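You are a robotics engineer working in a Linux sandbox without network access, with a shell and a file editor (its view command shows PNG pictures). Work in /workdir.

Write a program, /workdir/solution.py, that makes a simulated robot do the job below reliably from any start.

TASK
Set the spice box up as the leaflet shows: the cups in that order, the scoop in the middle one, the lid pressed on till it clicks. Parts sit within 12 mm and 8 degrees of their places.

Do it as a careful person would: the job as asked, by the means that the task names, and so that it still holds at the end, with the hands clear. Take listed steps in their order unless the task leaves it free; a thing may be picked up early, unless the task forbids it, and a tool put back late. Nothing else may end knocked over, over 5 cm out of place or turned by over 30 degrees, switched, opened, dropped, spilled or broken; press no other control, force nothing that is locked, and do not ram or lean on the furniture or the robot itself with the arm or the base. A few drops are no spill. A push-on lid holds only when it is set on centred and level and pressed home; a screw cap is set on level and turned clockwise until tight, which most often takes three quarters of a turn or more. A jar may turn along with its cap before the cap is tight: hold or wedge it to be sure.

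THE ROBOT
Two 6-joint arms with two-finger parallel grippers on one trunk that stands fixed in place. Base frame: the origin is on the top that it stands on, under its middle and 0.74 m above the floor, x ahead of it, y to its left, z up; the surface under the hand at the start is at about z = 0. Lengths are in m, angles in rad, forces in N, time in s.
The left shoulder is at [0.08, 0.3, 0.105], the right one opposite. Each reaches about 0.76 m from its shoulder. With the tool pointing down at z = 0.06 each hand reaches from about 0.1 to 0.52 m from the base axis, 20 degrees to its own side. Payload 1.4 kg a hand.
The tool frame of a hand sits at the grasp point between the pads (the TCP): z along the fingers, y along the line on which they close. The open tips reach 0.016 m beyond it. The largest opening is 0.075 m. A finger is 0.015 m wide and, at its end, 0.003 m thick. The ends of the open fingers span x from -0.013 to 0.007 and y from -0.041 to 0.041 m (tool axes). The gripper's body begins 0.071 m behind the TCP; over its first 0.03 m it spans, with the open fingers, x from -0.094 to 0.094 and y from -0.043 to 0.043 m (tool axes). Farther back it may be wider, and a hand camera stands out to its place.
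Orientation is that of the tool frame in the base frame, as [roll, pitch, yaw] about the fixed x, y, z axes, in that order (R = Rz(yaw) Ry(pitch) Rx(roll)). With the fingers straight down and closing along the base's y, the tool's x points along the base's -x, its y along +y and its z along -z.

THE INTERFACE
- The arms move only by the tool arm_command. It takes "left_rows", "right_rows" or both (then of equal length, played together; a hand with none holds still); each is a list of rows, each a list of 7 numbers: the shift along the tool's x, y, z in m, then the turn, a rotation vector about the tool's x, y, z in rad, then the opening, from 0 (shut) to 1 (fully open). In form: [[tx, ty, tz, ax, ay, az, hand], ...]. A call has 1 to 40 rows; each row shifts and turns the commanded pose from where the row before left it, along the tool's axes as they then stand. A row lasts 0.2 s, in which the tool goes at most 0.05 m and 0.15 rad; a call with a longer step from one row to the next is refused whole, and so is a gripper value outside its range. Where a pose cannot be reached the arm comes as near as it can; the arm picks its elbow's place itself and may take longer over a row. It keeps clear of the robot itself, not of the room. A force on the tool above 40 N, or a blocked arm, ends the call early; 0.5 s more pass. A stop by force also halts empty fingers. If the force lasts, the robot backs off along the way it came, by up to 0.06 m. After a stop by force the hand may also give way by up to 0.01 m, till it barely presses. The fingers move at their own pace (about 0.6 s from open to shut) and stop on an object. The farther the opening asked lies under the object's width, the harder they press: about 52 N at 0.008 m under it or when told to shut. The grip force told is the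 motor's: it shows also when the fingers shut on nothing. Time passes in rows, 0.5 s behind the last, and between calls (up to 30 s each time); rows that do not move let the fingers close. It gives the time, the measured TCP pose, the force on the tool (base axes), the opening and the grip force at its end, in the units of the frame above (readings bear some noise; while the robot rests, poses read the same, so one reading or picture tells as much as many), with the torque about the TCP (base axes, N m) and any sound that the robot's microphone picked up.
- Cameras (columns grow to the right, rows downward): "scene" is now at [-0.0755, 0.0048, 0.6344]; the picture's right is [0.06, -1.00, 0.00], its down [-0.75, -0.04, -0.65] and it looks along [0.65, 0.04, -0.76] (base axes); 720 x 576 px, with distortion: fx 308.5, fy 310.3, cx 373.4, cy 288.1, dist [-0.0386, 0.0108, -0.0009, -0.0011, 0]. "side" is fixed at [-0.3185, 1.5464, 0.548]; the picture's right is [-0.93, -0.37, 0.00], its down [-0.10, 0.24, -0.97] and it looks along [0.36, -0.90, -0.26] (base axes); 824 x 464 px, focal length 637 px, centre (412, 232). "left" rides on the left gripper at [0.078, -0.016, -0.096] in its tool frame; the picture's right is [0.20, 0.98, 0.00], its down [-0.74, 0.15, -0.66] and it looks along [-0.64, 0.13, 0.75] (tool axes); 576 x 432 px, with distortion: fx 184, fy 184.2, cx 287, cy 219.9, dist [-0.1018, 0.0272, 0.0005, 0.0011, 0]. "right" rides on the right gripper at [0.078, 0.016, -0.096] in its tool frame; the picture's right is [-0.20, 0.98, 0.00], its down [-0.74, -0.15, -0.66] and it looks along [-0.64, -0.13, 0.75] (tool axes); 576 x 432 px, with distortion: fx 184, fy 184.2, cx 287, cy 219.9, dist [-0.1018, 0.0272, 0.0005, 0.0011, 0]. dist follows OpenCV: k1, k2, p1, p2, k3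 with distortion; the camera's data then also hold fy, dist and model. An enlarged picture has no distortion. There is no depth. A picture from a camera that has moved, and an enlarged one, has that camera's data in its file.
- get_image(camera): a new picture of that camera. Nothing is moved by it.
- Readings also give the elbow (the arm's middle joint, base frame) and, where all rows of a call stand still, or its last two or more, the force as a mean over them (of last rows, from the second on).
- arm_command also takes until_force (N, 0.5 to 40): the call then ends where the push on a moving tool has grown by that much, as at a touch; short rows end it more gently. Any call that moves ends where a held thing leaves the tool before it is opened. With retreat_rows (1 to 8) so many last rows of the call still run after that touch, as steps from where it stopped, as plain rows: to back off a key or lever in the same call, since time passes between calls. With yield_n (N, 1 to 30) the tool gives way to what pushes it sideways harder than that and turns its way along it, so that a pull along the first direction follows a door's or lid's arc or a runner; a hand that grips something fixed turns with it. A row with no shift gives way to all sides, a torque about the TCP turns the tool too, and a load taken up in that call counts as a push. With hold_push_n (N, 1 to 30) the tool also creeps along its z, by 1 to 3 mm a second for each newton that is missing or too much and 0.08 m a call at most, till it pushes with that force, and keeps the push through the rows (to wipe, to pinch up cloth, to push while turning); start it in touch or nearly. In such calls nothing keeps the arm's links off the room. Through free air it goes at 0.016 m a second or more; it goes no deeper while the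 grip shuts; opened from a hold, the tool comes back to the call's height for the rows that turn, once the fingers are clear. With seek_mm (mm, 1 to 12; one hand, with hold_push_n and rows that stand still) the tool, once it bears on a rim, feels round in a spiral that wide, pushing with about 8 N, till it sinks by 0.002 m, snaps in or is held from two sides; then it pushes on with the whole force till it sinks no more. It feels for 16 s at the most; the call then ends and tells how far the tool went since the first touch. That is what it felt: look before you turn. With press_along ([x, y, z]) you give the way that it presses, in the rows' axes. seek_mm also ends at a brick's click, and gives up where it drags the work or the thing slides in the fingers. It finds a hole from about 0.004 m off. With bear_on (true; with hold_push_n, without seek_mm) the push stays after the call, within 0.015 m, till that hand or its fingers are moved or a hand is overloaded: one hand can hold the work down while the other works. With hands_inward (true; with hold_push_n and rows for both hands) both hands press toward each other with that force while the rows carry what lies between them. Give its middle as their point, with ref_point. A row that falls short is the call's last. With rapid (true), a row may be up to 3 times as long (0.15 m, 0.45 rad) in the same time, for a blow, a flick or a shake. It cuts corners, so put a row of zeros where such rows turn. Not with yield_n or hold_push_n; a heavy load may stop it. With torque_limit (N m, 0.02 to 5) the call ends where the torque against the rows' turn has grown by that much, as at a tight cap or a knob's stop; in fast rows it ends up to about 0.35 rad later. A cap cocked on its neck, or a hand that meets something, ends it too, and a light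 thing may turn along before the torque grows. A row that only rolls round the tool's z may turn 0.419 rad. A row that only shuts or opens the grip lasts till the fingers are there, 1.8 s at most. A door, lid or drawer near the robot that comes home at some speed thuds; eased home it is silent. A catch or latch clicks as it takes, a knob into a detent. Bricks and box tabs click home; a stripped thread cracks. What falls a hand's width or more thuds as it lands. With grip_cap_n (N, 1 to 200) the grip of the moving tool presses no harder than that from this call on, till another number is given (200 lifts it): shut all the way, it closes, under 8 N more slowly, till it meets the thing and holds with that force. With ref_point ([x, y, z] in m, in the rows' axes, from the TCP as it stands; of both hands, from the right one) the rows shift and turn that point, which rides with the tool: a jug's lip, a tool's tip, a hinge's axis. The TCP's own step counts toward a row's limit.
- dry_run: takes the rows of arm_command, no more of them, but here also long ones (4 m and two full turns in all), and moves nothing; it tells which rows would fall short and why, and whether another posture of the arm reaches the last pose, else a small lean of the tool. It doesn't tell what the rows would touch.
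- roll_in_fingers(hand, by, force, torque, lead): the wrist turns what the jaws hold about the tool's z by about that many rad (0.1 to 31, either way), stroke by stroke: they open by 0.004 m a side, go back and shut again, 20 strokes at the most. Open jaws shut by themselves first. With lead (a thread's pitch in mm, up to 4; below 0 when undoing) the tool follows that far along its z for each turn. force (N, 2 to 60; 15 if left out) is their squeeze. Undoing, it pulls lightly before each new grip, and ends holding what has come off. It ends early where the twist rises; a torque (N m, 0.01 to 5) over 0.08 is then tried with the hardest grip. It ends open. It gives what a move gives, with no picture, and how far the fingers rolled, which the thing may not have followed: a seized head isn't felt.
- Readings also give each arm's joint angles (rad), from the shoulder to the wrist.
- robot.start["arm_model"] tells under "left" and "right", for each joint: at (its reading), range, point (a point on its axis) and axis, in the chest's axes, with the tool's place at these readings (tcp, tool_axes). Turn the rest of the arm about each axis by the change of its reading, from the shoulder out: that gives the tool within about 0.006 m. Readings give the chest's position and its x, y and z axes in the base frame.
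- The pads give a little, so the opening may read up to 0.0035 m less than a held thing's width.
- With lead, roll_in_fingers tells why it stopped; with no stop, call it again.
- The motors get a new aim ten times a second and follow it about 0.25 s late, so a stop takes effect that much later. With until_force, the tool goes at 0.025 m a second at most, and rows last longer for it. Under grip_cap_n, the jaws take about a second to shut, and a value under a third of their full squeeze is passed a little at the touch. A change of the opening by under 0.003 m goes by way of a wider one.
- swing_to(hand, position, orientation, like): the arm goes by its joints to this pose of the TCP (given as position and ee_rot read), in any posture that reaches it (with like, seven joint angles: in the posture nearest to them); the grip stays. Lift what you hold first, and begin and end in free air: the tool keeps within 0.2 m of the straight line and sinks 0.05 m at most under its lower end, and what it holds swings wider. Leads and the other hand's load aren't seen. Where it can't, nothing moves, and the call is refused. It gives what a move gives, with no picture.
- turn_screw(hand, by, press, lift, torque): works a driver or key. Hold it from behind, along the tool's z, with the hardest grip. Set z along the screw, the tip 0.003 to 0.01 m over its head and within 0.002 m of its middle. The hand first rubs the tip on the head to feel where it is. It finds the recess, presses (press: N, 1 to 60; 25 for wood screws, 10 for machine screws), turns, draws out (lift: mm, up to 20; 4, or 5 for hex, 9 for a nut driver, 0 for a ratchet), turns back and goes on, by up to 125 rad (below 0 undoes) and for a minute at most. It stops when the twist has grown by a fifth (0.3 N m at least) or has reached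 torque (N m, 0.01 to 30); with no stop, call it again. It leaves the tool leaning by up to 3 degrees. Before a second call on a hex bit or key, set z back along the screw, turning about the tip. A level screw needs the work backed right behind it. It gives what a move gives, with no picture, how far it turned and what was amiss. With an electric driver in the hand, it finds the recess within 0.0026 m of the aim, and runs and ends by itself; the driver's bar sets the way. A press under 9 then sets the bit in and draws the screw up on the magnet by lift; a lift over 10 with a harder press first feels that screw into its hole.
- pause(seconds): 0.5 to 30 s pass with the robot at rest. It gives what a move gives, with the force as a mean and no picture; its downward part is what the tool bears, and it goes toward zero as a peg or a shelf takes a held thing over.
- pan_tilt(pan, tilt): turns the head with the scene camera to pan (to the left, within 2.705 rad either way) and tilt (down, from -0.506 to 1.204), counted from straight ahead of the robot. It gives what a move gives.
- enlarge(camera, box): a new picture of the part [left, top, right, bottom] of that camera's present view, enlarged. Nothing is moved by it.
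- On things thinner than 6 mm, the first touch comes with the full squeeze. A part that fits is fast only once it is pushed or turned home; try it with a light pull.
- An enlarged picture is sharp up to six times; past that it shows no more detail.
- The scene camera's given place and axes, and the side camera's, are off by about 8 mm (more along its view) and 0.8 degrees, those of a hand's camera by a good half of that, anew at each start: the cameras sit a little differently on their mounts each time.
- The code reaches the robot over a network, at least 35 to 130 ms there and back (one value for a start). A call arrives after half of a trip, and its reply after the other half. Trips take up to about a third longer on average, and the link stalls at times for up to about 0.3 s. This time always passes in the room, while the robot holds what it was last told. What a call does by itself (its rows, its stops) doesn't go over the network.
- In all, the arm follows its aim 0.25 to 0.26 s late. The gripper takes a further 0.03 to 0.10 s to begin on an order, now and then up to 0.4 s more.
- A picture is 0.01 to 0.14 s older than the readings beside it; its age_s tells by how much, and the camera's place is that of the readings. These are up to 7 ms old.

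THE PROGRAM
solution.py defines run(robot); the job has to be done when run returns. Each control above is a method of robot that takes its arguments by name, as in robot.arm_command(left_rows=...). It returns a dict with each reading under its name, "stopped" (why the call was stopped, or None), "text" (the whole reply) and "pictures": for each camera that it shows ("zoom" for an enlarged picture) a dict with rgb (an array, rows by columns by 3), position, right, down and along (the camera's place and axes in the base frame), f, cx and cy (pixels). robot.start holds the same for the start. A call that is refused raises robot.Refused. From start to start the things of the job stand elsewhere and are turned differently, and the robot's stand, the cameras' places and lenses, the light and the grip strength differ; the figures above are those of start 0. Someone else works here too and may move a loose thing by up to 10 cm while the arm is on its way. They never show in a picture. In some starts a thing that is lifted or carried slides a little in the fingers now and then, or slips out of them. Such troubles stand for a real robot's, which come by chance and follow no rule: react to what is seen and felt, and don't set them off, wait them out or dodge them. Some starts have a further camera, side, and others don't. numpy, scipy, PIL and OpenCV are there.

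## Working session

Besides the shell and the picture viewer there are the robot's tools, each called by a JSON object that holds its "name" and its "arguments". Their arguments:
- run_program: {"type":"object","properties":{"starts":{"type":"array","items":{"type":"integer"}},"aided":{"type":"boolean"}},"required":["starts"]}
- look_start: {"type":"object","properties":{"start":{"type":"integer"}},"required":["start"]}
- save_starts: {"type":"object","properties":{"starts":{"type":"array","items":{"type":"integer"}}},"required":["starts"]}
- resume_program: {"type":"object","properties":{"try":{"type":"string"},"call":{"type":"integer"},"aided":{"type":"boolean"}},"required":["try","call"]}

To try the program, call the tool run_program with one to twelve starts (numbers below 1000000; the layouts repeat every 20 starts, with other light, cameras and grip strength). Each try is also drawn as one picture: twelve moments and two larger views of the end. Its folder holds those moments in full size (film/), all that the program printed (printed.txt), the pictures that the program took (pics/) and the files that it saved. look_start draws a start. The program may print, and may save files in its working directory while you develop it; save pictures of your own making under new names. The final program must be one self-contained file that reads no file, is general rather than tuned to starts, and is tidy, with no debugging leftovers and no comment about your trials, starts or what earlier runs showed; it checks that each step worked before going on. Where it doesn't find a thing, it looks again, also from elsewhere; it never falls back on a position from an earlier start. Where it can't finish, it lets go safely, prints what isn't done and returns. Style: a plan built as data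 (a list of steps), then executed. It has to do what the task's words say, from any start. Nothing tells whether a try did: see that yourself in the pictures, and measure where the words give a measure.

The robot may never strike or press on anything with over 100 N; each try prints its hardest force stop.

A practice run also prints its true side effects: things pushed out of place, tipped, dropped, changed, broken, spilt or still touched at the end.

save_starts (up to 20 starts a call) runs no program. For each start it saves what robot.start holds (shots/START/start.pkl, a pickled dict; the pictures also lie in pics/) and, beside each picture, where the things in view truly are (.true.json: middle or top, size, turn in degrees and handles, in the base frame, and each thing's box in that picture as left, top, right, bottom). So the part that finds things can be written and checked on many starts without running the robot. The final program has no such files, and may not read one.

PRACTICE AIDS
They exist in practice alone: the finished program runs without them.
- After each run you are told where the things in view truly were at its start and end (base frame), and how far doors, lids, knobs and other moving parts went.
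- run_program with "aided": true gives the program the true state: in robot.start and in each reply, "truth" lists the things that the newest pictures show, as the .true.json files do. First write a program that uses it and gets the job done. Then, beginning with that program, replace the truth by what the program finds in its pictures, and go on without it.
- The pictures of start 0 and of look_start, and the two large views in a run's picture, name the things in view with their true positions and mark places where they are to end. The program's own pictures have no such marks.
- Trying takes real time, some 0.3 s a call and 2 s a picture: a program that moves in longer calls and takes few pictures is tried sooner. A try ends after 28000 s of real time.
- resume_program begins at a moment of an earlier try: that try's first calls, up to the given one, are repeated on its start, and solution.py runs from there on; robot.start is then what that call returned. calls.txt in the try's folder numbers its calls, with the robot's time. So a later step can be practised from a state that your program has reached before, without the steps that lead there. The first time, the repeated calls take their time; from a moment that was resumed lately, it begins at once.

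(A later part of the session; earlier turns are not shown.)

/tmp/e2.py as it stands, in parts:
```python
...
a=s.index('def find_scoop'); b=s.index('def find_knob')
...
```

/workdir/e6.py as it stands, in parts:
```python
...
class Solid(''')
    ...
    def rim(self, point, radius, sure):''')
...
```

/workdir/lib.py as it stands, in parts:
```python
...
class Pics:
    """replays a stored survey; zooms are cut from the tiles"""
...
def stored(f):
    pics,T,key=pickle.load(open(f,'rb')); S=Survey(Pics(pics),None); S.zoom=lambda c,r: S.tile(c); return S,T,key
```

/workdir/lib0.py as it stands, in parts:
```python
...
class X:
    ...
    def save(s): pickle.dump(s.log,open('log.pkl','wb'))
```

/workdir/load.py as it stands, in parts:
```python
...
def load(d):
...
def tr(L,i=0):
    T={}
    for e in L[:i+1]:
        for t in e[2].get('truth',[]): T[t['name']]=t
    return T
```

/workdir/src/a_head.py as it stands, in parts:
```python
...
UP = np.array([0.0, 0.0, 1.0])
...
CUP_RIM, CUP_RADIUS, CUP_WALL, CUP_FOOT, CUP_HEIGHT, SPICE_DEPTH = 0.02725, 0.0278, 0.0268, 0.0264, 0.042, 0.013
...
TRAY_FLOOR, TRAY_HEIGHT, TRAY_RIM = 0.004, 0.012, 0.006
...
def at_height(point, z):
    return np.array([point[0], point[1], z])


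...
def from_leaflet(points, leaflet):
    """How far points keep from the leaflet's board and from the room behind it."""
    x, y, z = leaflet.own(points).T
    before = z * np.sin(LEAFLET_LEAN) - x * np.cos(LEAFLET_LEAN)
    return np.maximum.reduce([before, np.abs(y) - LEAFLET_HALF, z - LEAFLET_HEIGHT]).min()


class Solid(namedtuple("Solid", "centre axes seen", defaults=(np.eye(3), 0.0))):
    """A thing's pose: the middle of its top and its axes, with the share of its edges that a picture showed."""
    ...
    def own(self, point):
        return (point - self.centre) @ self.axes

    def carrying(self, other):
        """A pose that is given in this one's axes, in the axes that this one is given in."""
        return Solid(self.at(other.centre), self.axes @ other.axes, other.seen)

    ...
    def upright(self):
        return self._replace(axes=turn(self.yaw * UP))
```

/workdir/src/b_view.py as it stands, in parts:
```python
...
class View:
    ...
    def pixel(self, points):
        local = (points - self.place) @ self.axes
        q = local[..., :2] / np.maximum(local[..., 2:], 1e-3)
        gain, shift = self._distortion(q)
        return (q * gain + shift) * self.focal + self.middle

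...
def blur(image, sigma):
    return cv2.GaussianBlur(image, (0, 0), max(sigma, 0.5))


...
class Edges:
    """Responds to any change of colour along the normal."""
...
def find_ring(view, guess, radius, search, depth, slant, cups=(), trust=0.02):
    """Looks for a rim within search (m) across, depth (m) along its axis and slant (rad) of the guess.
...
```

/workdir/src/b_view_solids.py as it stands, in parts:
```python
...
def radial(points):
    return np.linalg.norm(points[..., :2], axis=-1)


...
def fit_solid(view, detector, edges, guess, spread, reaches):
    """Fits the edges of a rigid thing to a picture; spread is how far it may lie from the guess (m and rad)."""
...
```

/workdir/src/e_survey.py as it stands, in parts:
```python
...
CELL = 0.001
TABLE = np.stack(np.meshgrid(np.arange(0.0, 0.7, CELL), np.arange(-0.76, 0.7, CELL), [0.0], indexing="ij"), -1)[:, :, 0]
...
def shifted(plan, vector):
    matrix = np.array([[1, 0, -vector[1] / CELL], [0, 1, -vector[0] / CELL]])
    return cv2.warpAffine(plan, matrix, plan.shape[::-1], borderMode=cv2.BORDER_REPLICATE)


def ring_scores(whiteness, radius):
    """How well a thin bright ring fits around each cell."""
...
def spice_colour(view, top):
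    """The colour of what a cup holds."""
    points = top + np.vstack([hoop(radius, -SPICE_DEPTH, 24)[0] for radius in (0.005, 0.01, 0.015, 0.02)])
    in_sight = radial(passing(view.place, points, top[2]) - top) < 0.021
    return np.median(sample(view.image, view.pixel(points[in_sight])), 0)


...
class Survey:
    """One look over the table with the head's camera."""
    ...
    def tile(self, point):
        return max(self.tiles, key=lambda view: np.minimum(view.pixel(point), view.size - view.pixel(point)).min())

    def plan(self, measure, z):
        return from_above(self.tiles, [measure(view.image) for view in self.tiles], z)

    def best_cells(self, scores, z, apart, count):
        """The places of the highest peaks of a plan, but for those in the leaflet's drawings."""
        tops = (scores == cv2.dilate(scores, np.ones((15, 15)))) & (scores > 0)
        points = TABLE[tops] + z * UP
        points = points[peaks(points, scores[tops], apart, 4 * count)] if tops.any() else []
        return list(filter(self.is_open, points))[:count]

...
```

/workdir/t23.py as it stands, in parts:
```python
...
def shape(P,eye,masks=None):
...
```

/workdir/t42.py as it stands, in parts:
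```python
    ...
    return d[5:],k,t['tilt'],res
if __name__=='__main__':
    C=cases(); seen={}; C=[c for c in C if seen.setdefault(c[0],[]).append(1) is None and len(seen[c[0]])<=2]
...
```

```bash
cd /workdir; sed -n 290,545p src/f_work.py; cat src/g_run.py src/dev.py src/x_probe.py src/x_resume.py
```

```text
            raise Trouble(f"no grip takes the {name} on its way")
        return best

    def plan_delivery(self):
        """How to stand at the load's place, if it can be brought there as it is held."""
        name, _, _, stance, held, awkward = self.load
        site = self.targets(name).get(stance.grip)
        level = (attitude(0, stance.tilt) @ held.normal)[2] > np.cos(LEANING)
        return site.stance(stance.arm, stance.tilt, WORST) if site and level and not awkward else None

    def plan_rest(self):
        """Where and how to put the load down."""
        name, kind, _, (_, arm, grip, tilt, _), held, _ = self.load
        best = self.plan_detour(name, kind, HOPELESS, lambda rest, limit:
                                self.sites(name, rest, False, [grip], True)[grip].release(arm, tilt, held.normal, limit))
        if not best:
            raise Trouble(f"there is no room to put the {name} down")
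        return best

    # ------------------------------------------------------------ taking and leaving

    def spot(self, name, stance):
        """Brings the hand over a thing and measures it from there."""
        stance.arm.opening = max(stance.grip.opening, 0.05) / FULL_GAP
        pose = self.poses[name]
        fallen = kind_of(name, pose) in FALLEN
        self.hover(stance._replace(tilt=max(stance.tilt, 0.45)) if fallen else stance, grip_point(pose, stance.grip))
        slant = np.pi if fallen else 1.3 if name == "scoop" else 0.05 if pose.slant < LEVEL else 0.2
        self.poses[name] = self.sight(stance.arm, name, pose, 0.03, slant)

    def reach_down(self, name, stance):
        """Steers the fingertips to their place at a thing.  Gives by how much they stay short.

        From close by a fallen cup shows little but reflections, so it is not measured again.
        """
        arm, grip, found = stance.arm, stance.grip, self.poses[name]
        tip, fallen = grip_tip(grip), kind_of(name, found) in FALLEN
        for _ in range(4):
            axes = attitude(stance.yaw if grip.facing is None else found.yaw + grip.facing, stance.tilt)
            above = max(0.04 if fallen else 0.014, 0.05 - (axes @ (arm.eye[0] - tip))[2])
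            if arm.approach(tip, grip_point(found, grip) + (grip.depth + above) * UP, axes):
                self.spoilt.append(grip)
                raise Trouble(f"the hand is blocked over the {name}")
            if not fallen:
                found = self.poses[name] = self.sight(arm, name, found, 0.012, 0.15 if name == "scoop" else 0.03)
            if radial(grip_point(found, grip) - arm.tool.at(tip)) < np.clip(0.3 * (grip.opening - grip.width), 0.0015, 0.003):
                break
        arm.set_gap(grip.opening)
        short = arm.lower(tip, grip_point(found, grip), axes)
        log("  down", name, "short", short * 1000, (arm.tool.at(tip) - grip_point(found, grip)) * 1000)
        return short

    def free_scoop(self):
        """Draws a scoop that leans on a tray's rim away from it, the shut fingertips in its bowl, so that it rights itself."""
        sites = self.sites("scoop", self.poses["scoop"], True, IN_BOWL)
        stance = best_carry(sites, sites, HOPELESS)
        if not stance:
            raise Trouble("the fingers do not get into the scoop's bowl")
        log("DRAG", stance.arm.side, "cost %.1f tilt %.0f yaw %.0f" % (stance.cost, np.degrees(stance.tilt), np.degrees(stance.yaw)))
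        self.spot("scoop", stance)
        self.reach_down("scoop", stance)
        stance.arm.drag(0.025 * heading(bearing(self.poses["scoop"].normal)))
        log("  dragged", (stance.arm.tool.at(FINGERTIP) - self.poses["scoop"].centre) * 1000, stance.arm.force)
        self.rise(stance.arm)
        self.survey()

    def prepare(self, name):
        """Plans a grip and brings the hand over the thing; it plans anew if from there the thing lies otherwise."""
        for _ in range(3):
            planned, stance = self.known(name), self.plan_pickup(name)
            log("TAKE", name, stance.arm.side, "cost %.1f tilt %.0f yaw %.0f" % (stance.cost, np.degrees(stance.tilt), np.degrees(stance.yaw)), stance.grip)
            self.spot(name, stance)
            if name == "scoop" and len(self.tray_rim) and self.poses[name].centre[2] > TRAY_HEIGHT + 0.0085:
                self.tray_rim = []
            elif self.poses[name].normal @ planned.normal > np.cos(LEANING):
                break
        return stance

    def take(self, name):
        """Grips a thing and lifts it."""
        if name not in self.poses:
            self.survey()
        for _ in range(2):
            if name == "scoop" and 0.3 < abs(self.known(name).axes[2, 1]) < 0.76:
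                self.free_scoop()
        stance = self.prepare(name)
        arm, grip, kind = stance.arm, stance.grip, kind_of(name, self.poses[name])
        if self.reach_down(name, stance) > 0.35 * abs(grip.depth):
            self.spoilt.append(grip)
            raise Trouble(f"the fingers met something beside the {name}")
        found = self.poses[name]
        held = arm.tool.relative(found)
        if grip.facing is not None:
            held = held._replace(axes=align(held.axes @ heading(grip.facing + np.pi / 2), [0, 1, 0]) @ held.axes)
        held = held._replace(centre=held.centre - held.at(np.array(grip.point)) * [0, 1, 0])
        arm.set_gap(0.0, grip_cap_n=kind.squeeze)
        self.load = Load(name, kind, found, stance, held, found.slant > SLANTED)
        self.spoilt.append(grip)
        self.measure_load()
        self.seated.pop(name, None)
        del self.poses[name]
        self.rise(arm)
        self.spoilt = []

    def load_pose(self):
        return self.load.stance.arm.tool.carrying(self.load.held)

    def bearing_load(self, stance, yaw):
        """The tool's axes that hold the load level (and turned to yaw, unless it is round), and its foot in them."""
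        held, axes = self.load.held, attitude(stance.yaw, stance.tilt)
        if (axes @ held.normal)[2] > np.cos(LEANING):
            axes = align(axes @ held.normal, UP) @ axes
        if stance.grip.facing is not None:
            axes = turn((yaw - bearing(axes @ held.axes[:, 0])) * UP) @ axes
        return axes, held.centre - self.load.kind.height * axes.T @ UP

    def let_go(self):
        arm = self.load.stance.arm
        arm.set_gap(arm.gap + 0.006)
        self.load = None
        self.rise(arm)

    def set_down(self, stance, rest):
        """Lowers the load on the bare table till it touches."""
        name, arm = self.load.name, stance.arm
        log("REST", name, rest.centre, np.degrees(rest.yaw), np.degrees(stance.yaw), "tilt", np.degrees(stance.tilt), "cost", stance.cost)
        self.hover(stance, grip_point(rest, stance.grip))
        self.measure_load()
        axes, foot = self.bearing_load(stance, rest.yaw)
        if arm.approach(foot, at_height(rest.centre, 0.025), axes):
            raise Trouble(f"the {name} met something over the table")
        short = arm.lower(foot, at_height(rest.centre, -0.015), axes)
        log("  touch at", short * 1000 - 15, arm.force, off_truth(name, self.load_pose()))
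        if not self.is_held() or short > 0.03:
            raise Trouble(f"the {name} did not come down on the table")
        if self.load.kind not in FALLEN:
            pose = self.load_pose().upright()
            self.poses[name] = pose._replace(centre=at_height(pose.centre, rest.centre[2]))
        self.let_go()

    def line_up(self, stance):
        """Brings the load just over its place in the tin, measuring both after each move."""
        name, arm = self.load.name, stance.arm
        for _ in range(6):
            tin, goal = self.poses["tin"], self.poses["tin"].carrying(self.slot(name))
            axes, foot = self.bearing_load(stance, goal.yaw)
            if arm.approach(foot, at_height(goal.centre, tin.centre[2] + 0.009), axes):
                raise Trouble(f"the {name} met something over the tin")
            self.measure_load()
            self.track_tin(arm, goal.centre - 0.03 * heading(stance.yaw) * (name != "lid"), 0.11 if name == "lid" else 0.075)
            goal, pose = self.poses["tin"].carrying(self.slot(name)), self.load_pose()
            miss = radial(pose.at(-KINDS[name].height * UP) - goal.centre)
            log("  line", name, (pose.at(-KINDS[name].height * UP) - at_height(goal.centre, self.poses["tin"].centre[2])) * 1000, "slant", np.degrees(pose.slant), "true", in_tin(name))
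            if miss < 0.0011 and pose.slant < 0.03:
                return
        if miss > 0.0025:
            raise Trouble(f"the {name} does not come over its place")

    def lower_load(self, stance):
        """Lowers the load into its place.  Gives by how much it stays short."""
        name = self.load.name
        goal = self.poses["tin"].carrying(self.slot(name))
        axes, foot = self.bearing_load(stance, goal.yaw)
        short = stance.arm.lower(foot, goal.centre - KINDS[name].height * UP, axes)
        log("  lowered", name, "short", short * 1000, stance.arm.force, "true", in_tin(name))
        if not self.is_held():
            raise Trouble(f"the {name} is not in the fingers")
        return short

    def seat(self, stance, slack):
        """Lines the load up and lowers it; where it stays more than slack (m) short, it is lined up anew."""
        self.overlook(stance)
        self.measure_load()
        for allowed in slack:
            self.line_up(stance)
            if self.lower_load(stance) < allowed:
                return
            foot = self.load_pose().at(-KINDS[self.load.name].height * UP)
            stance.arm.shift((self.poses["tin"].centre[2] + 0.012 - foot[2]) * UP)
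            self.measure_load()
        self.load = self.load._replace(awkward=True)
        raise Trouble(f"the {self.load.name} does not go down into its place")

    def leave_cup(self, stance):
        name = self.load.name
        self.seat(stance, (0.005, 0.015, 0.015))
        self.seated[name] = Solid(at_height(self.poses["tin"].own(self.load_pose().centre), SUNK[2]))
        self.let_go()
        if name not in self.overlook(stance):
            del self.seated[name]
            raise Trouble(f"the {name} does not show in its place")
        log("  SEATED", name, (self.seated[name].centre - SLOTS[name]) * 1000, "true", in_tin(name))

    def leave_scoop(self, stance):
        self.seat(stance, (0.004, 0.004, 0.006))
        self.seated["scoop"] = self.poses["tin"].relative(self.load_pose())
        self.let_go()
        stance.arm.opening = 1.0
        self.overlook(stance)
        del self.seated["scoop"]
        found = self.sight(stance.arm, "scoop", self.poses["scoop"], 0.008, 0.4)
        self.seated["scoop"] = self.poses["tin"].relative(found)
        self.place_seated()
        miss = self.slot("scoop").relative(self.seated["scoop"])
        log("  SEATED scoop", miss.centre * 1000, np.degrees(turn_vector(miss.axes)), "true", in_tin("scoop"))

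    def leave_lid(self, stance):
        arm = stance.arm
        arm.sounds = ""
        self.seat(stance, (0.006, 0.006, 0.006))
        if not arm.press():
            raise Trouble("the lid does not click")
        self.clicked = True
        self.let_go()
        self.overlook(stance)

    def put(self, name, leave):
        """Carries a thing to its place in the tin, by way of a rest where one grip cannot do it all."""
        for _ in range(6):
            if not self.load:
                self.take(name)
            stance = self.plan_delivery() if self.load.name == name else None
            if stance:
                log("DELIVER", name, "cost %.1f yaw %.0f" % (stance.cost, np.degrees(stance.yaw)))
                leave(self, stance)
                break
            self.set_down(*self.plan_rest())
        if not self.is_done(name):
            raise Trouble(f"the {name} is not in its place")

    def take_bearings(self):
        """Frees the hands, unless one holds a thing well, and looks at everything anew."""
        if self.load and not self.is_held():
            self.seated.pop(self.load.name, None)
            self.load = None
        for arm in self.arms:
            if not self.carries(arm) and arm not in self.parked:
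                arm.set_gap(arm.gap + 0.006)
        for arm in self.arms:
            if not (arm.calibrated or self.carries(arm) or arm.calibrate()):
                self.park(arm, AHEAD)
                arm.calibrate()
        self.survey()

    def put_aside(self):
        """Puts what is still held on the bare table."""
        if self.load and self.is_held():
            self.set_down(*self.plan_rest())

    def put_back(self):
        """Puts what is still held where it was taken from."""
        if self.load and self.is_held():
            self.set_down(self.load.stance, self.load.origin)

# ---------------------------------------------------------------- the plan

Step = namedtuple("Step", "thing leave words")

PLAN = [Step(name, Bench.leave_cup, f"put the {name} cup in its place") for name in CUPS] + [
    Step("scoop", Bench.leave_scoop, "lay the scoop in the middle cup"),
    Step("lid", Bench.leave_lid, "press the lid on till it clicks")]
TRIES = 6


def open_steps(bench):
    return [] if bench.clicked else [step for step in PLAN if not bench.is_done(step.thing)]


def execute(bench):
    """Takes the first open step again and again; after a trouble it looks at everything anew."""
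    setbacks, settled = Counter(), False
    while open_steps(bench) and max(setbacks.values(), default=0) < TRIES:
        step = open_steps(bench)[0]
        try:
            if settled:
                bench.put(step.thing, step.leave)
            else:
                bench.take_bearings()
            settled = True
        except (Trouble, bench.robot.Refused) as trouble:
            print(f"Trouble at '{step.words}': {trouble}.")
            log("TROUBLE", trouble)
            setbacks[step] += 1
            settled = False


def run(robot):
    bench = Bench(robot)
    execute(bench)
    for last in (bench.put_aside, bench.put_back, *(functools.partial(bench.park, arm) for arm in bench.arms)):
        try:
            last()
        except (Trouble, robot.Refused) as trouble:
            print(f"Trouble while clearing the hands: {trouble}.")
    missing = [step.words for step in open_steps(bench)]
    print("Not done: " + "; ".join(missing) + "." if missing else "The spice box is set up.")

import pickle as _pickle, time as _time
np.set_printoptions(precision=2, suppress=True, linewidth=200)
_LOG = []
_OUT = open('log.txt', 'w')
_STATE = {"truth": {}, "n": 0, "t": 0}
def log(*a):
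    print("[%d %.0fs]" % (_STATE["n"], _STATE["t"]), *[(np.round(x, 3) if isinstance(x, (np.ndarray, float)) else x) for x in a], flush=True, file=_OUT)
class Spy:
    def __init__(s, robot):
        s.r = robot; s.start = robot.start; s.Refused = robot.Refused
        _STATE["truth"] = {t["name"]: t for t in robot.start.get("truth", [])}
        _LOG.append(("start", {}, s.slim(robot.start)))
    def slim(s, r):
        r = dict(r)
        r["pictures"] = {c: dict(p, rgb=None) for c, p in r.get("pictures", {}).items()}
        return r
    def __getattr__(s, name):
        def call(**kw):
            _STATE["n"] += 1
            r = getattr(s.r, name)(**kw)
            _STATE["t"] = r.get("t", _STATE["t"])
            for t in r.get("truth", []): _STATE["truth"][t["name"]] = t
            _LOG.append((name, kw, s.slim(r)))
            if r.get("stopped"): log("STOPPED", r["stopped"])
            for k in r:
                if "sound" in k or "hear" in k: log("SOUND", k, r[k])
            return r
        return call
def truth(name):
    return _STATE["truth"].get(name)
def dev_save():
    _pickle.dump(_LOG, open("log.pkl", "wb")); _pickle.dump(_POSES, open("poses.pkl", "wb"))
_NAMES = {"turmeric": "turmeric cup", "chilli": "red chilli cup", "coconut": "coconut cup", "mustard": "mustard seed cup", "pink salt": "pink salt cup",
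          "cardamom": "cardamom cup", "cumin": "cumin cup", "tin": "round spice tin", "lid": "spice tin lid", "scoop": "spice scoop"}
def true_top(name):
    t = truth(_NAMES[name])
    return at_height(t["centre"], t["foot_top_z"][1])
_POSES = {}
_enlarge = Arm.enlarge
def _spy_enlarge(self, box):
    picture = _enlarge(self, box)
    _POSES[_STATE["n"]] = (self.tool[:2], self.eye)
    return picture
Arm.enlarge = _spy_enlarge
def true_pose(name):
    t = truth(_NAMES[name])
    if not t: return None
    c = np.array(t["centre"]); h = {"tin": .05, "lid": .037, "scoop": .012}.get(name, .042)
    return c + h / 2 * UP - (0.01 * heading(np.radians(t["yaw"])) if name == "scoop" else 0), t["yaw"], t["tilt"]
def off_truth(name, pose):
    t = true_pose(name)
    if t and name in CUPS and t[2] > 50: t = (t[0] - .021 * UP, *t[1:])
    return "" if not t else "%s" % np.round((pose.centre - t[0]) * 1000).astype(int) + (" y%.0f/%.0f" % (np.degrees(pose.yaw), t[1]) if name == "scoop" else "") + (" t%.0f/%.0f" % (np.degrees(pose.slant), t[2]) if t[2] > 1 else "")
def in_tin(name):
    t = true_pose(name)
    return "" if not t else "%s tilt %d%s" % (np.round((t[0] - true_pose("tin")[0]) * 1000).astype(int), t[2], " yaw %d" % t[1] if name == "scoop" else "")
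_run = run
def run(robot):
    robot = Spy(robot)
    try:
        _run(robot)
        robot.get_image(camera="scene")
        log("END", *["%s %s" % (n[:4], in_tin(n)) for n in KINDS])
    finally:
        dev_save()
_run = run
_init = Bench.__init__
_SPEC = open("/workdir/resume_start.txt").read().split()
def _resumed(self, robot):
    _init(self, robot)
    now = robot.pause(seconds=0.5)
    self.head = tuple(now["head pan, tilt"])
    for arm in self.arms:
        arm.note(now); arm.aim = arm.read_pose; arm.opening = min(1.0, arm.gap / FULL_GAP)
    import sys; sys.path.insert(0, "/workdir")
    from load import load
    L, p = load("/workdir/runs/" + _SPEC[0])
    k = [i for i, e in enumerate(L) if e[0] == "get_image" and e[1].get("camera") == "scene"][0]
    self.first_look = Survey.__new__(Survey); self.first_look.whole = View(p[k])
Bench.__init__ = _resumed
def run(robot):
    global PLAN
    if len(_SPEC) > 1: PLAN = PLAN[:int(_SPEC[1])]
    robot = Spy(robot)
    import sys; sys.path.insert(0, "/workdir")
    from load import load
    first = load("/workdir/runs/" + _SPEC[0])[0][0][2]
    robot.start = first
    _LOG[0] = ("start", {}, robot.slim(first))
    try:
        _run(robot)
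        robot.get_image(camera="scene")
        log("END", *["%s %s" % (n[:4], in_tin(n)) for n in KINDS])
    finally:
        dev_save()
```

```bash
cd /workdir; cat lg.sh st.sh lib.py load.py t46.py t45.py; ./lg.sh runs/034_start60 200 | head -40; ls runs/034_start60 runs/034_start60/pics | head -50
```

```text
#!/bin/bash
grep -vE "line |track|held|sight tin|survey cups|survey lid|survey tin|calibrate|changed by as much" /workdir/runs/$1/log.txt | sed -E 's/Grip\(cost=[0-9.]+, //; s/np.float64//; s/point=\(0, 0, 0\), //; s/, facing=None//; s/, width=.*//; s/(must|pink|card|cumi|lid|tin|turm) \[[^]]*\] //g' | cut -c1-${2:-200}
#!/bin/bash
# st.sh RUN : key lines of each try
for d in /workdir/runs/$1_*; do echo "== $d"; grep -E "TROUBLE|STOPPED|DRAG|REST|TAKE scoop|SEATED scoop|END" $d/log.txt | grep -v "changed by as much" | sed -E 's/Grip\(cost=[0-9.]+, //; s/np.float64//; s/ tilt 0//g' | cut -c1-${2:-175}; done
import glob
for _f in sorted(glob.glob('/workdir/src/[a-h]_*.py')): exec(compile(open(_f).read(),_f,'exec'))
np.set_printoptions(precision=4, suppress=True, linewidth=200)
def log(*a): print(*[(np.round(x, 4) if isinstance(x, (np.ndarray, float)) else x) for x in a])
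from load import *
class Fake:
    def __init__(s,L,p): s.start=L[0][2]; s.L=L; s.p=p; s.i=0
    def __getattr__(s,n):
        def f(**k):
            s.i+=1; r=dict(s.L[s.i][2]); assert s.L[s.i][0]==n,(s.i,n,s.L[s.i][0])
            if s.i in s.p: r['pictures']={c:s.p[s.i] for c in r['pictures']}
            return r
        return f
def arms_of(L,p):
    f=Fake(L,p); A={s:Arm(f,s) for s in ('left','right')}
    for a in A.values(): a.calibrate()
    return A
def at_call(A,L,k):
    a=A[L[k][1]['camera']]; a.reading=[e[2] for e in L[:k] if 'left_ee_rot' in e[2]][-1]; return a
def draw(v,curves,scale=1,col=(255,0,255)):
    im=cv2.resize(v.image.astype(np.uint8),None,fx=scale,fy=scale,interpolation=cv2.INTER_CUBIC)
    for c in curves:
        for q in v.pixel(c): cv2.circle(im,tuple(int(x) for x in np.clip((q+.5)*scale,-99,9999)),1,col,-1)
    return im
def hand_view(d,k,tool=False,_c={}):
    if d not in _c: _c[d]=load(d)[1],pickle.load(open(d+'/poses.pkl','rb'))
    p,P=_c[d]; (place,axes),eye=P[k]
    return View(p[k],*eye) if tool else View(p[k],place+axes@eye[0],axes@eye[1])
class Pics:
    """replays a stored survey; zooms are cut from the tiles"""
    def __init__(s,pics): s.pics=list(pics); s.i=0
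    def get_image(s,camera): s.i=0; return {'pictures':{'scene':s.pics[0]}}
    def enlarge(s,camera,box): s.i+=1; return {'pictures':{'zoom':s.pics[s.i]}}
def stored(f):
    pics,T,key=pickle.load(open(f,'rb')); S=Survey(Pics(pics),None); S.zoom=lambda c,r: S.tile(c); return S,T,key
import pickle,glob,os,re,numpy as np
from PIL import Image
from mont import mont
def load(d):
    L=pickle.load(open(d+'/log.pkl','rb'))
    files=sorted((f for f in glob.glob(d+'/pics/*.png') if not os.path.basename(f).startswith('000_')),key=lambda f:int(os.path.basename(f).split('_')[0]))
    k=0; pics={}
    for c,p in L[0][2]['pictures'].items():
        if os.path.exists(f'{d}/pics/000_{c}.png'): p['rgb']=np.array(Image.open(f'{d}/pics/000_{c}.png').convert('RGB'))
    for i,(n,kw,r) in enumerate(L):
        if i==0: continue
        for c,p in r['pictures'].items():
            if k<len(files): pics[i]=Lazy(p,files[k]); k+=1
    return L,pics
class Lazy(dict):
    def __init__(s,p,f): super().__init__(p); s.file=f
    def __getitem__(s,k):
        if k=='rgb': return np.array(Image.open(s.file).convert('RGB'))
        return super().__getitem__(k)
def tr(L,i=0):
    T={}
    for e in L[:i+1]:
        for t in e[2].get('truth',[]): T[t['name']]=t
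    return T
from lib import *
import sys,time
cases=[('030_start14',200,'coconut cup'),('030_start1',118,'red chilli cup'),('030_start1',387,'red chilli cup'),('030_start1',483,'red chilli cup'),('030_start9',204,'red chilli cup'),('024_start13',74,'red chilli cup'),('029_start28',273,'cardamom cup')]
ims=[]
def sv(p,k):
    S=Survey(Pics([p[k+i] for i in range(7)]),None); S.zoom=lambda c,r: S.tile(c); return S
for d,k,name in cases:
    L,p=load('runs/'+d)
    sc=[i for i,e in enumerate(L) if e[0]=='get_image' and e[1].get('camera')=='scene']
    a=sc[0]; b=[i for i in sc if i>=k][0]
    A,B=sv(p,a),sv(p,b)
    T=tr(L,b); c=np.array(T[name]['centre'])
    others=[np.array(t['centre']) for n,t in T.items() if 'cup' in n and n!=name]
    t=time.time(); F=sorted(B.fallen_cups(A,others),key=lambda f:-f.seen)
    print(d,T[name]['tilt'],'%.0fs'%(time.time()-t),*['%.2f %s t%.0f'%(f.seen,np.round((f.centre-c)[:2]*1000).astype(int),np.degrees(f.slant)) for f in F[:6]],sep=' | ')
    near=min(F,key=lambda f:radial(f.centre-c))
    for f in (near,[g for g in F if g is not near][0] if len(F)>1 else near):
        v=B.tile(f.centre); im=draw(v,[f.at(fallen_edges(f.own(v.place))[0])],2); q=(v.pixel(f.centre)*2).astype(int)
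        im=cv2.copyMakeBorder(im,130,130,130,130,cv2.BORDER_CONSTANT); ims.append(im[q[1]:q[1]+260,q[0]:q[0]+260])
Image.fromarray(np.vstack([np.hstack(ims[0::2]),np.hstack(ims[1::2])])).save('/tmp/a.png')
from lib import *
import sys
d=sys.argv[1]; L,p=load(d)
ims=[]
for k in map(int,sys.argv[2:]):
    im=p[k]['rgb']; im=cv2.resize(im,(720,540)); cv2.putText(im,str(k),(5,25),0,.8,(255,255,0),2); ims.append(im)
while len(ims)%2: ims.append(0*ims[0])
Image.fromarray(np.vstack([np.hstack(ims[i:i+2]) for i in range(0,len(ims),2)])).save('/tmp/a.png')
runs/034_start60:
calls.txt
film
film.png
log.pkl
log.txt
pics
poses.pkl
printed.txt
solution.py

runs/034_start60/pics:
000_left.json
000_left.png
000_right.json
000_right.png
000_scene.json
000_scene.png
000_side.json
000_side.png
004_zoom.json
004_zoom.png
006_zoom.json
006_zoom.png
009_zoom.json
009_zoom.png
011_zoom.json
011_zoom.png
018_scene.json
018_scene.png
019_zoom.json
019_zoom.png
020_zoom.json
020_zoom.png
021_zoom.json
021_zoom.png
022_zoom.json
022_zoom.png
023_zoom.json
023_zoom.png
024_zoom.json
024_zoom.png
025_zoom.json
025_zoom.png
026_zoom.json
026_zoom.png
028_zoom.json
028_zoom.png
029_zoom.json
029_zoom.pnggrep: /workdir/runs/runs/034_start60/log.txt: No such file or directory
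```

```bash
cd /workdir; head -20 runs/034_start60/log.txt | cut -c1-300; cat > t55.py <<'E'
from lib import *
import sys
d=sys.argv[1]; L,p=load(d)
k=[i for i,e in enumerate(L) if e[0]=='get_image' and e[1].get('camera')=='scene'][0]
S=Survey(Pics([p[k+i] for i in range(7)]),None); S.zoom=lambda c,r: S.tile(c)
print(S.leaflet.centre,np.degrees(S.leaflet.yaw),S.leaflet.seen)
T=tr(L,k)
for n,t in T.items():
    c=at_height(t['centre'],t['foot_top_z'][1]); print(n,c,S.leaflet.own(c),from_leaflet(np.linspace(c,S.whole.place,100),S.leaflet), t.get('yaw'), t.get('size'))
Image.fromarray(p[k]['rgb']).resize((1440,1152)).save('/tmp/a.png')
E
python t55.py runs/034_start60
```

```text
[6 4s] calibrate left [ -2.39  -6.01  -5.95   0.55 -11.98  -4.43] 0.942
[10 7s] calibrate right [  2.97   1.    -3.86  -0.53 -17.91   1.96] 0.981
[24 27s]   survey cups [1.   1.   1.   1.   0.93 0.97] [0.5  0.09 0.08 0.1  0.09 0.04 0.06]
[24 27s]   survey fallen
[25 27s]   survey lid 0.8213238 0.80842924 [ 0.39 -0.29  0.03]
[25 27s]   survey tin [0.89 0.29 0.28]
[35 49s]   survey cups [1.   1.   1.   1.   0.93 0.99] [0.5  0.06 0.06 0.04 0.12 0.05 0.06]
[49 78s]   survey cups [1.   1.   1.   1.   0.97] [0.5  0.04 0.08 0.07 0.5  0.05 0.04]
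[61 96s]   survey cups [1.   1.   1.   1.   0.91 1.  ] [0.5  0.06 0.06 0.1  0.11 0.04 0.05]
[72 102s]   survey cups [1.   1.   1.   0.95 1.   0.98] [0.5  0.08 0.07 0.09 0.08 0.06 0.05]
[72 102s] SURVEY chil [12  2 -2] coco [11  2 -2] must [10  1 -2] pink [10  0  2] card [9 0 2] cumi [12  2 -2] lid [ 7  5 -1] tin [7 2 0] seated [] spots 19
[83 107s]   survey cups [1.   1.   1.   1.   0.93 0.95] [0.5  0.06 0.09 0.1  0.09 0.05 0.06]
[83 107s]   survey fallen
[84 107s]   survey lid 0.8232703 0.804253 [ 0.39 -0.29  0.03]
[84 107s]   survey tin [0.85 0.33 0.28]
[94 127s]   survey cups [1.   1.   1.   1.   0.92 0.98] [0.5  0.07 0.07 0.05 0.12 0.05 0.05]
[106 155s]   survey cups [1.   1.   1.   1.   0.93] [0.5  0.05 0.11 0.06 0.5  0.05 0.04]
[116 173s]   survey cups [1.   1.   1.   0.91 1.   0.99] [0.5  0.06 0.07 0.09 0.11 0.04 0.03]
[125 177s]   survey cups [1.   1.   1.   0.93 1.   0.98] [0.5  0.09 0.07 0.1  0.1  0.05 0.06]
[125 177s] SURVEY chil [12  2 -2] coco [11  2 -2] must [10  1 -2] pink [10  0  2] card [9 0 2] cumi [12  2 -2] lid [ 7  5 -1] tin [7 2 0] seated [] spots 18
[ 0.56  -0.115  0.   ] -1.1459155902616465 0.9915062
round spice tin [ 0.354 -0.034  0.05 ] [-0.2076  0.0769  0.05  ] 0.2066847963210947 -4.0 [0.184, 0.184, 0.05]
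turmeric cup [0.578 0.2   0.042] [0.0117 0.3153 0.042 ] 0.08703699583827024 -34.0 [0.057, 0.055, 0.042]
red chilli cup [0.416 0.182 0.046] [-0.1499  0.2941  0.046 ] 0.1539200199397512 29.0 [0.057, 0.055, 0.042]
coconut cup [0.307 0.278 0.046] [-0.2608  0.3879  0.046 ] 0.2517690334652743 -102.0 [0.057, 0.055, 0.042]
mustard seed cup [0.283 0.173 0.046] [-0.2827  0.2824  0.046 ] 0.27108801153641576 108.0 [0.057, 0.055, 0.042]
pink salt cup [0.43  0.407 0.042] [-0.1404  0.5193  0.042 ] 0.2503885792261028 -5.0 [0.057, 0.055, 0.042]
cardamom cup [0.176 0.184 0.042] [-0.3899  0.2913  0.042 ] 0.3637903428495 138.0 [0.057, 0.055, 0.042]
cumin cup [0.393 0.281 0.046] [-0.1749  0.3926  0.046 ] 0.18258102530217765 33.0 [0.057, 0.055, 0.042]
spice scoop [ 0.221 -0.277  0.026] [-0.3357 -0.1687  0.026 ] 0.3084287241057023 94.0 [0.044, 0.023, 0.012]
spice tin lid [ 0.378 -0.29   0.041] [-0.1785 -0.1786  0.041 ] 0.17676016670496986 -89.0 [0.193, 0.193, 0.037]
teal tray [ 0.361 -0.32   0.012] [-0.1949 -0.2089  0.012 ] 0.17757931029009788 -89.0 [0.28, 0.26, 0.012]
blue tray [0.369 0.235 0.012] [-0.198   0.3461  0.012 ] 0.18031530092404893 -90.0 [0.27, 0.26, 0.012]
leaflet [ 0.64  -0.116  0.265] [0.08   0.0006 0.265 ] 0.05412570305096179 -90.0 [0.42, 0.193, 0.265]
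```

View /tmp/a.png

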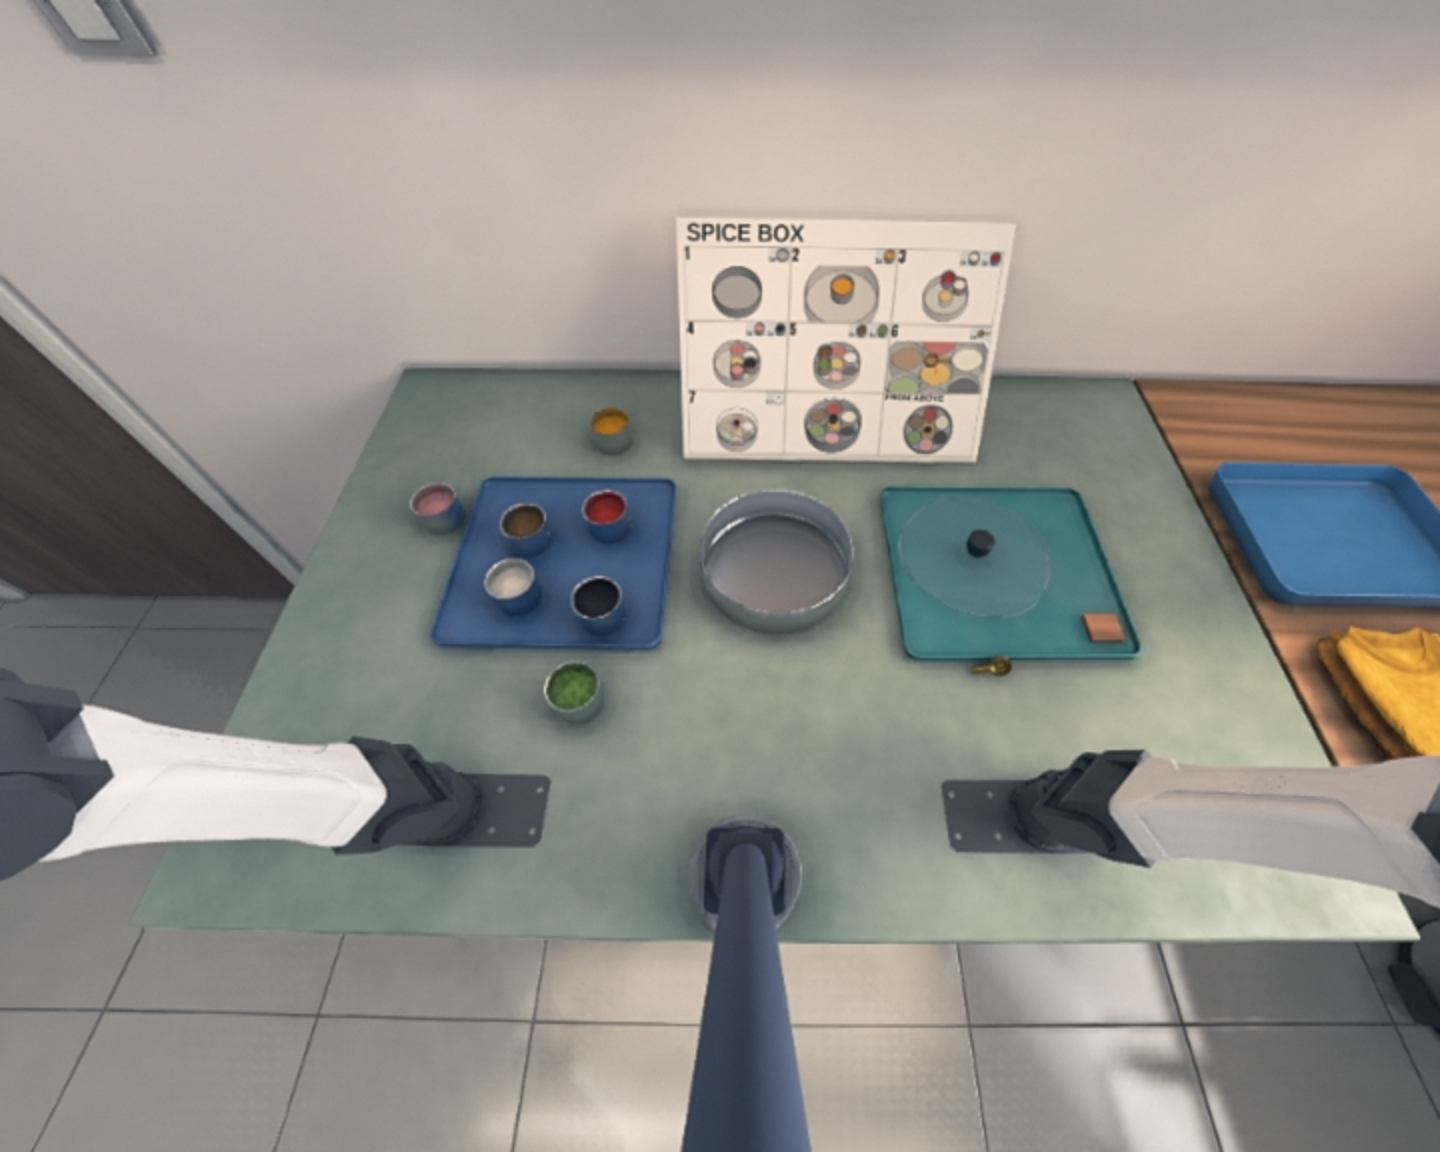

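```bash
cd /workdir; cat >> t55.py <<'E'
sc=ring_scores(S.whiteness,CUP_RIM)
pts=S.best_cells(sc,CUP_HEIGHT+TRAY_FLOOR/2,.045,20)
for q in pts:
    i=np.round((q[:2]-TABLE[0,0,:2])/CELL).astype(int)
    print(q,sc[i[0],i[1]],find_ring(S.tile(q), Solid(q), CUP_RIM, 0.003, 0.0, 0.01, trust=0.003).seen)
c=np.array(T['turmeric cup']['centre']); v=S.tile(c); q=v.pixel(c).astype(int)
a=cv2.resize(v.image[q[1]-60:q[1]+60,q[0]-60:q[0]+60].astype(np.uint8),(600,600),interpolation=cv2.INTER_CUBIC)
i=np.round((c[:2]-TABLE[0,0,:2])/CELL).astype(int)
b=cv2.resize(np.uint8(np.clip(sc[i[0]-60:i[0]+60,i[1]-60:i[1]+60]*80,0,255)),(600,600))[::-1,::-1]
Image.fromarray(np.hstack([a,np.dstack([b]*3)])).save('/tmp/a.png')
E
python t55.py runs/034_start60 | tail -21
```

```text
leaflet [ 0.64  -0.116  0.265] [0.08   0.0006 0.265 ] 0.05412570305096179 -90.0 [0.42, 0.193, 0.265]
[0.426 0.183 0.044] 3.8031132 1.0
[0.292 0.174 0.044] 3.7835786 1.0
[0.404 0.282 0.044] 3.7240374 1.0
[0.184 0.183 0.044] 3.385727 1.0
[0.439 0.406 0.044] 3.3422406 0.9270833333333334
[0.317 0.279 0.044] 2.85649 0.96875
[0.551 0.019 0.044] 1.5045266 0.375
[ 0.328 -0.653  0.044] 1.3735033 0.3645833333333333
[ 0.548 -0.237  0.044] 1.2729001 0.34375
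[0.583 0.199 0.044] 1.0558553 0.3645833333333333
[ 0.49  -0.656  0.044] 1.0236182 0.25
[ 0.057 -0.272  0.044] 0.9815161 0.2604166666666667
[ 0.248 -0.384  0.044] 0.9448678 0.2916666666666667
[ 0.274 -0.723  0.044] 0.88937426 0.2708333333333333
[ 0.02  -0.017  0.044] 0.84797907 0.1875
[0.398 0.229 0.044] 0.81660193 0.15625
[ 0.54  -0.07   0.044] 0.80374914 0.11458333333333333
[ 0.31  -0.068  0.044] 0.7941808 0.125
[0.258 0.132 0.044] 0.7856748 0.16666666666666666
[ 0.258 -0.327  0.044] 0.7679089 0.08333333333333333
```

View /tmp/a.png

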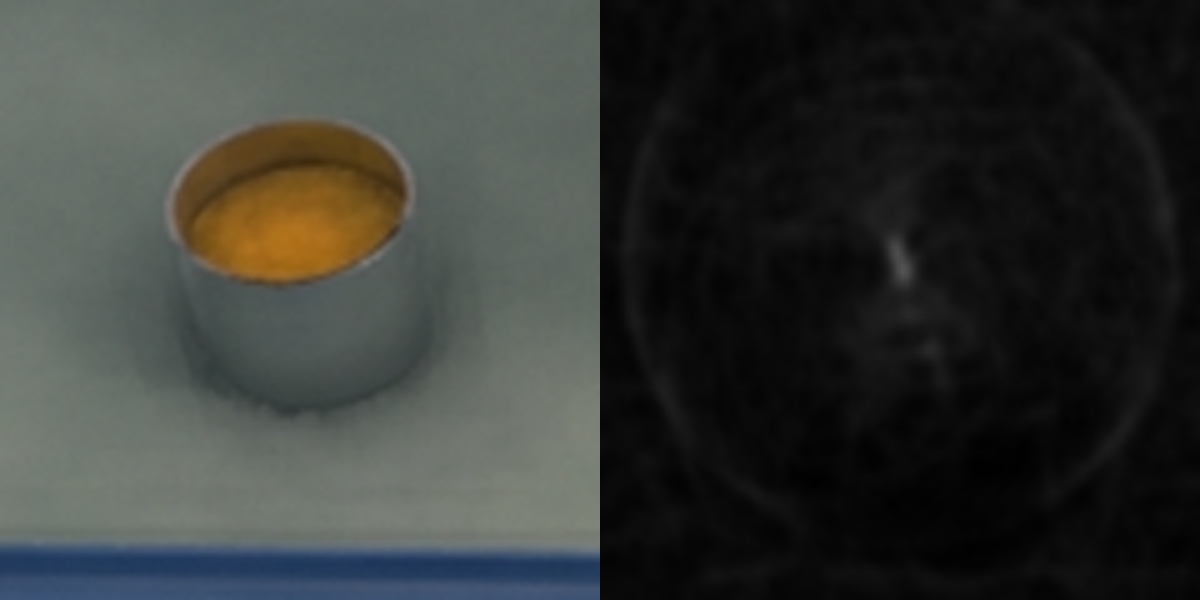

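```bash
cd /workdir; ls surveys | wc -l; ls surveys | head -100 | tr '\n' ' '; cat t38.py; grep -l "surveys/" t*.py; du -sh surveys runs
```

```text
120
015_start0_11.pkl 015_start0_123.pkl 015_start0_751.pkl 015_start1_11.pkl 015_start1_267.pkl 015_start2_11.pkl 015_start2_135.pkl 015_start2_23.pkl 015_start2_707.pkl 015_start4_11.pkl 015_start6_12.pkl 015_start6_34.pkl 015_start9_11.pkl 015_start9_128.pkl 015_start9_241.pkl 018_start10_11.pkl 018_start10_64.pkl 018_start10_80.pkl 018_start10_95.pkl 018_start18_11.pkl 018_start18_221.pkl 018_start1_11.pkl 018_start1_234.pkl 018_start1_405.pkl 018_start1_84.pkl 018_start6_12.pkl 018_start7_11.pkl 018_start7_518.pkl 018_start8_11.pkl 018_start8_198.pkl 018_start8_218.pkl 018_start8_236.pkl 018_start8_56.pkl 018_start8_72.pkl 022_start10_13.pkl 022_start11_13.pkl 022_start11_215.pkl 022_start13_13.pkl 022_start13_251.pkl 022_start13_267.pkl 022_start13_282.pkl 022_start13_300.pkl 022_start13_350.pkl 022_start13_466.pkl 022_start13_560.pkl 022_start18_13.pkl 022_start18_233.pkl 022_start18_354.pkl 022_start18_371.pkl 022_start18_388.pkl 022_start1_13.pkl 022_start1_171.pkl 022_start1_315.pkl 022_start7_13.pkl 022_start7_495.pkl 024_start0_15.pkl 024_start0_263.pkl 024_start10_15.pkl 024_start10_244.pkl 024_start13_104.pkl 024_start13_15.pkl 024_start13_78.pkl 024_start13_91.pkl 024_start18_15.pkl 024_start18_252.pkl 028_start12_15.pkl 028_start12_29.pkl 028_start12_354.pkl 028_start12_369.pkl 028_start12_385.pkl 028_start12_43.pkl 028_start14_16.pkl 028_start14_239.pkl 028_start15_15.pkl 028_start15_264.pkl 028_start16_1128.pkl 028_start16_1229.pkl 028_start16_16.pkl 028_start17_15.pkl 028_start17_26.pkl 028_start17_276.pkl 028_start17_291.pkl 028_start17_309.pkl 028_start17_39.pkl 028_start17_492.pkl 028_start19_15.pkl 028_start19_259.pkl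 028_start20_15.pkl 028_start20_236.pkl 028_start20_289.pkl 028_start20_349.pkl 028_start3_15.pkl 028_start3_296.pkl 028_start3_359.pkl 029_start22_14.pkl 029_start22_280.pkl 029_start24_15.pkl 029_start24_241.pkl 029_start25_108.pkl 029_start25_15.pkl from lib import *
import glob,time
def log(*a): pass
import lib; lib.log=log
bad=0
for f in sorted(glob.glob('surveys/*')):
    S,T,key=stored(f); t=np.array(T['round spice tin']['centre'])
    lid=S.lid().get('lid'); r=S.tin(lid).get('tin')
    if r is None or radial(r.centre-t)>.035 or r.seen<.56: print(f,key[0],r and (round(r.seen,2),np.round((r.centre-t)*1000)), lid is not None,flush=True)
t33.py
t34.py
t38.py
t43.py
t44.py
964K	surveys
5.7G	runs
```

```bash
cd /workdir; cat t33.py; df -h /workdir | tail -1
```

```text
from lib import *
import sys,glob,os
# collects surveys (whole + tiles + truth) into surveys/*.pkl
os.makedirs('surveys',exist_ok=True)
for d in sorted(glob.glob('runs/01[58]_*')+glob.glob('runs/02[2489]_*')+glob.glob('runs/0[3-9]*')):
    if glob.glob('surveys/%s_*'%d[5:]): continue
    L,p=load(d)
    ks=[i for i,e in enumerate(L[:-6]) if e[0]=='get_image' and all(L[i+j][0]=='enlarge' for j in range(1,7))]
    done=set()
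    for k in ks:
        T={}
        for e in L[:k+7]:
            for t in e[2].get('truth',[]): T[t['name']]=t
        if 'round spice tin' not in T: continue
        key=(sum(length(np.subtract(t['centre'],T['round spice tin']['centre'])[:2])<.08 for n,t in T.items() if n.endswith(' cup')),
             tuple(np.round(L[k][2].get('head pan, tilt',[0]),1)),tuple(np.round([e[2] for e in L[:k] if 'left_position' in e[2]][-1]['left_position'],1)),tuple(np.round([e[2] for e in L[:k] if 'left_position' in e[2]][-1]['right_position'],1)))
        if key in done: continue
        done.add(key)
        pickle.dump(([p[k+j] for j in range(7)],T,key),open('surveys/%s_%d.pkl'%(d[5:],k),'wb'))
print(len(glob.glob('surveys/*')))
/dev/vda        252G  7.2G   74G   9% /
```

```bash
cd /workdir; python t33.py; cat > t56.py <<'E'
from lib import *
import glob,time,sys
from multiprocessing import Pool
cv2.setNumThreads(1)
def edge_scores(plan, radius):
    scores=np.zeros(plan.shape[:2],np.float32)
    for way in map(heading, np.arange(24) * np.pi / 24):
        step=np.linalg.norm(shifted(plan,.0015*way)-shifted(plan,-.0015*way),axis=2)
        step=blur(np.sqrt(np.clip(step,0,40)),30*radius)
        scores+=shifted(step,radius*way)+shifted(step,-radius*way)
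    return scores/48
def one(f):
    S,T,key=stored(f)
    cups={n:at_height(t['centre'],t['foot_top_z'][1]) for n,t in T.items() if n.endswith(' cup') and t['tilt']<5}
    tin=np.array(T['round spice tin']['centre'])
    z=CUP_HEIGHT+TRAY_FLOOR/2
    a=ring_scores(S.whiteness,CUP_RIM); b=edge_scores(S.plan(lambda im:im,z),CUP_RIM-.0007)
    out=[]
    for tag,sc in (('a',a),('b',b),('ab',a+.5*b)):
        for rank,q in enumerate(S.best_cells(sc,z,.045,16)):
            n=min(cups,key=lambda n:radial(cups[n]-q)); d=radial(cups[n]-q)
            row=dict(f=f,tag=tag,rank=rank,q=q,name=n,d=d,intin=radial(q-tin)<.09)
            if tag=='ab':
                v=S.tile(q); rim=find_ring(v,Solid(q),CUP_RIM,.003,0.,.01,trust=.003).upright()
                body=fit_solid(v,Edges(v.image,2.0),fallen_edges,rim.carrying(Solid(-CUP_HEIGHT/2*UP)),[.003]*3+[.01,.01,1e-6],(2,1))
                row.update(rim=rim.seen,body=body.seen,col=spice_colour(S.whole,rim.centre))
            out.append(row)
    return f,cups,tin,out
if __name__=='__main__':
    fs=sorted(glob.glob('surveys/*'))
    with Pool(2) as P: R=P.map(one,fs)
    pickle.dump(R,open('t56.pkl','wb'))
E
time python t56.py
```

```text
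175multiprocessing.pool.RemoteTraceback: 
"""
Traceback (most recent call last):
  File "/workdir/t56.py", line 17, in one
    a=ring_scores(S.whiteness,CUP_RIM); b=edge_scores(S.plan(lambda im:im,z),CUP_RIM-.0007)
                                          ~~~~~~~~~~~^^^^^^^^^^^^^^^^^^^^^^^^^^^^^^^^^^^^^^
  File "/workdir/t56.py", line 8, in edge_scores
    step=np.linalg.norm(shifted(plan,.0015*way)-shifted(plan,-.0015*way),axis=2)
                        ~~~~~~~^^^^^^^^^^^^^^^^
  File "/workdir/src/e_survey.py", line 24, in shifted
    return cv2.warpAffine(plan, matrix, plan.shape[::-1], borderMode=cv2.BORDER_REPLICATE)
           ~~~~~~~~~~~~~~^^^^^^^^^^^^^^^^^^^^^^^^^^^^^^^^^^^^^^^^^^^^^^^^^^^^^^^^^^^^^^^^^
cv2.error: OpenCV(4.12.0) :-1: error: (-5:Bad argument) in function 'warpAffine'
> Overload resolution failed:
>  - Can't parse 'dsize'. Expected sequence length 2, got 3
>  - Can't parse 'dsize'. Expected sequence length 2, got 3

"""

The above exception was the direct cause of the following exception:

Traceback (most recent call last):
  File "/workdir/t56.py", line 31, in <module>
    with Pool(2) as P: R=P.map(one,fs)
                         ~~~~~^^^^^^^^
cv2.error: OpenCV(4.12.0) :-1: error: (-5:Bad argument) in function 'warpAffine'
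> Overload resolution failed:
>  - Can't parse 'dsize'. Expected sequence length 2, got 3
>  - Can't parse 'dsize'. Expected sequence length 2, got 3


real	0m14.273s
user	0m25.164s
sys	0m1.586s
```

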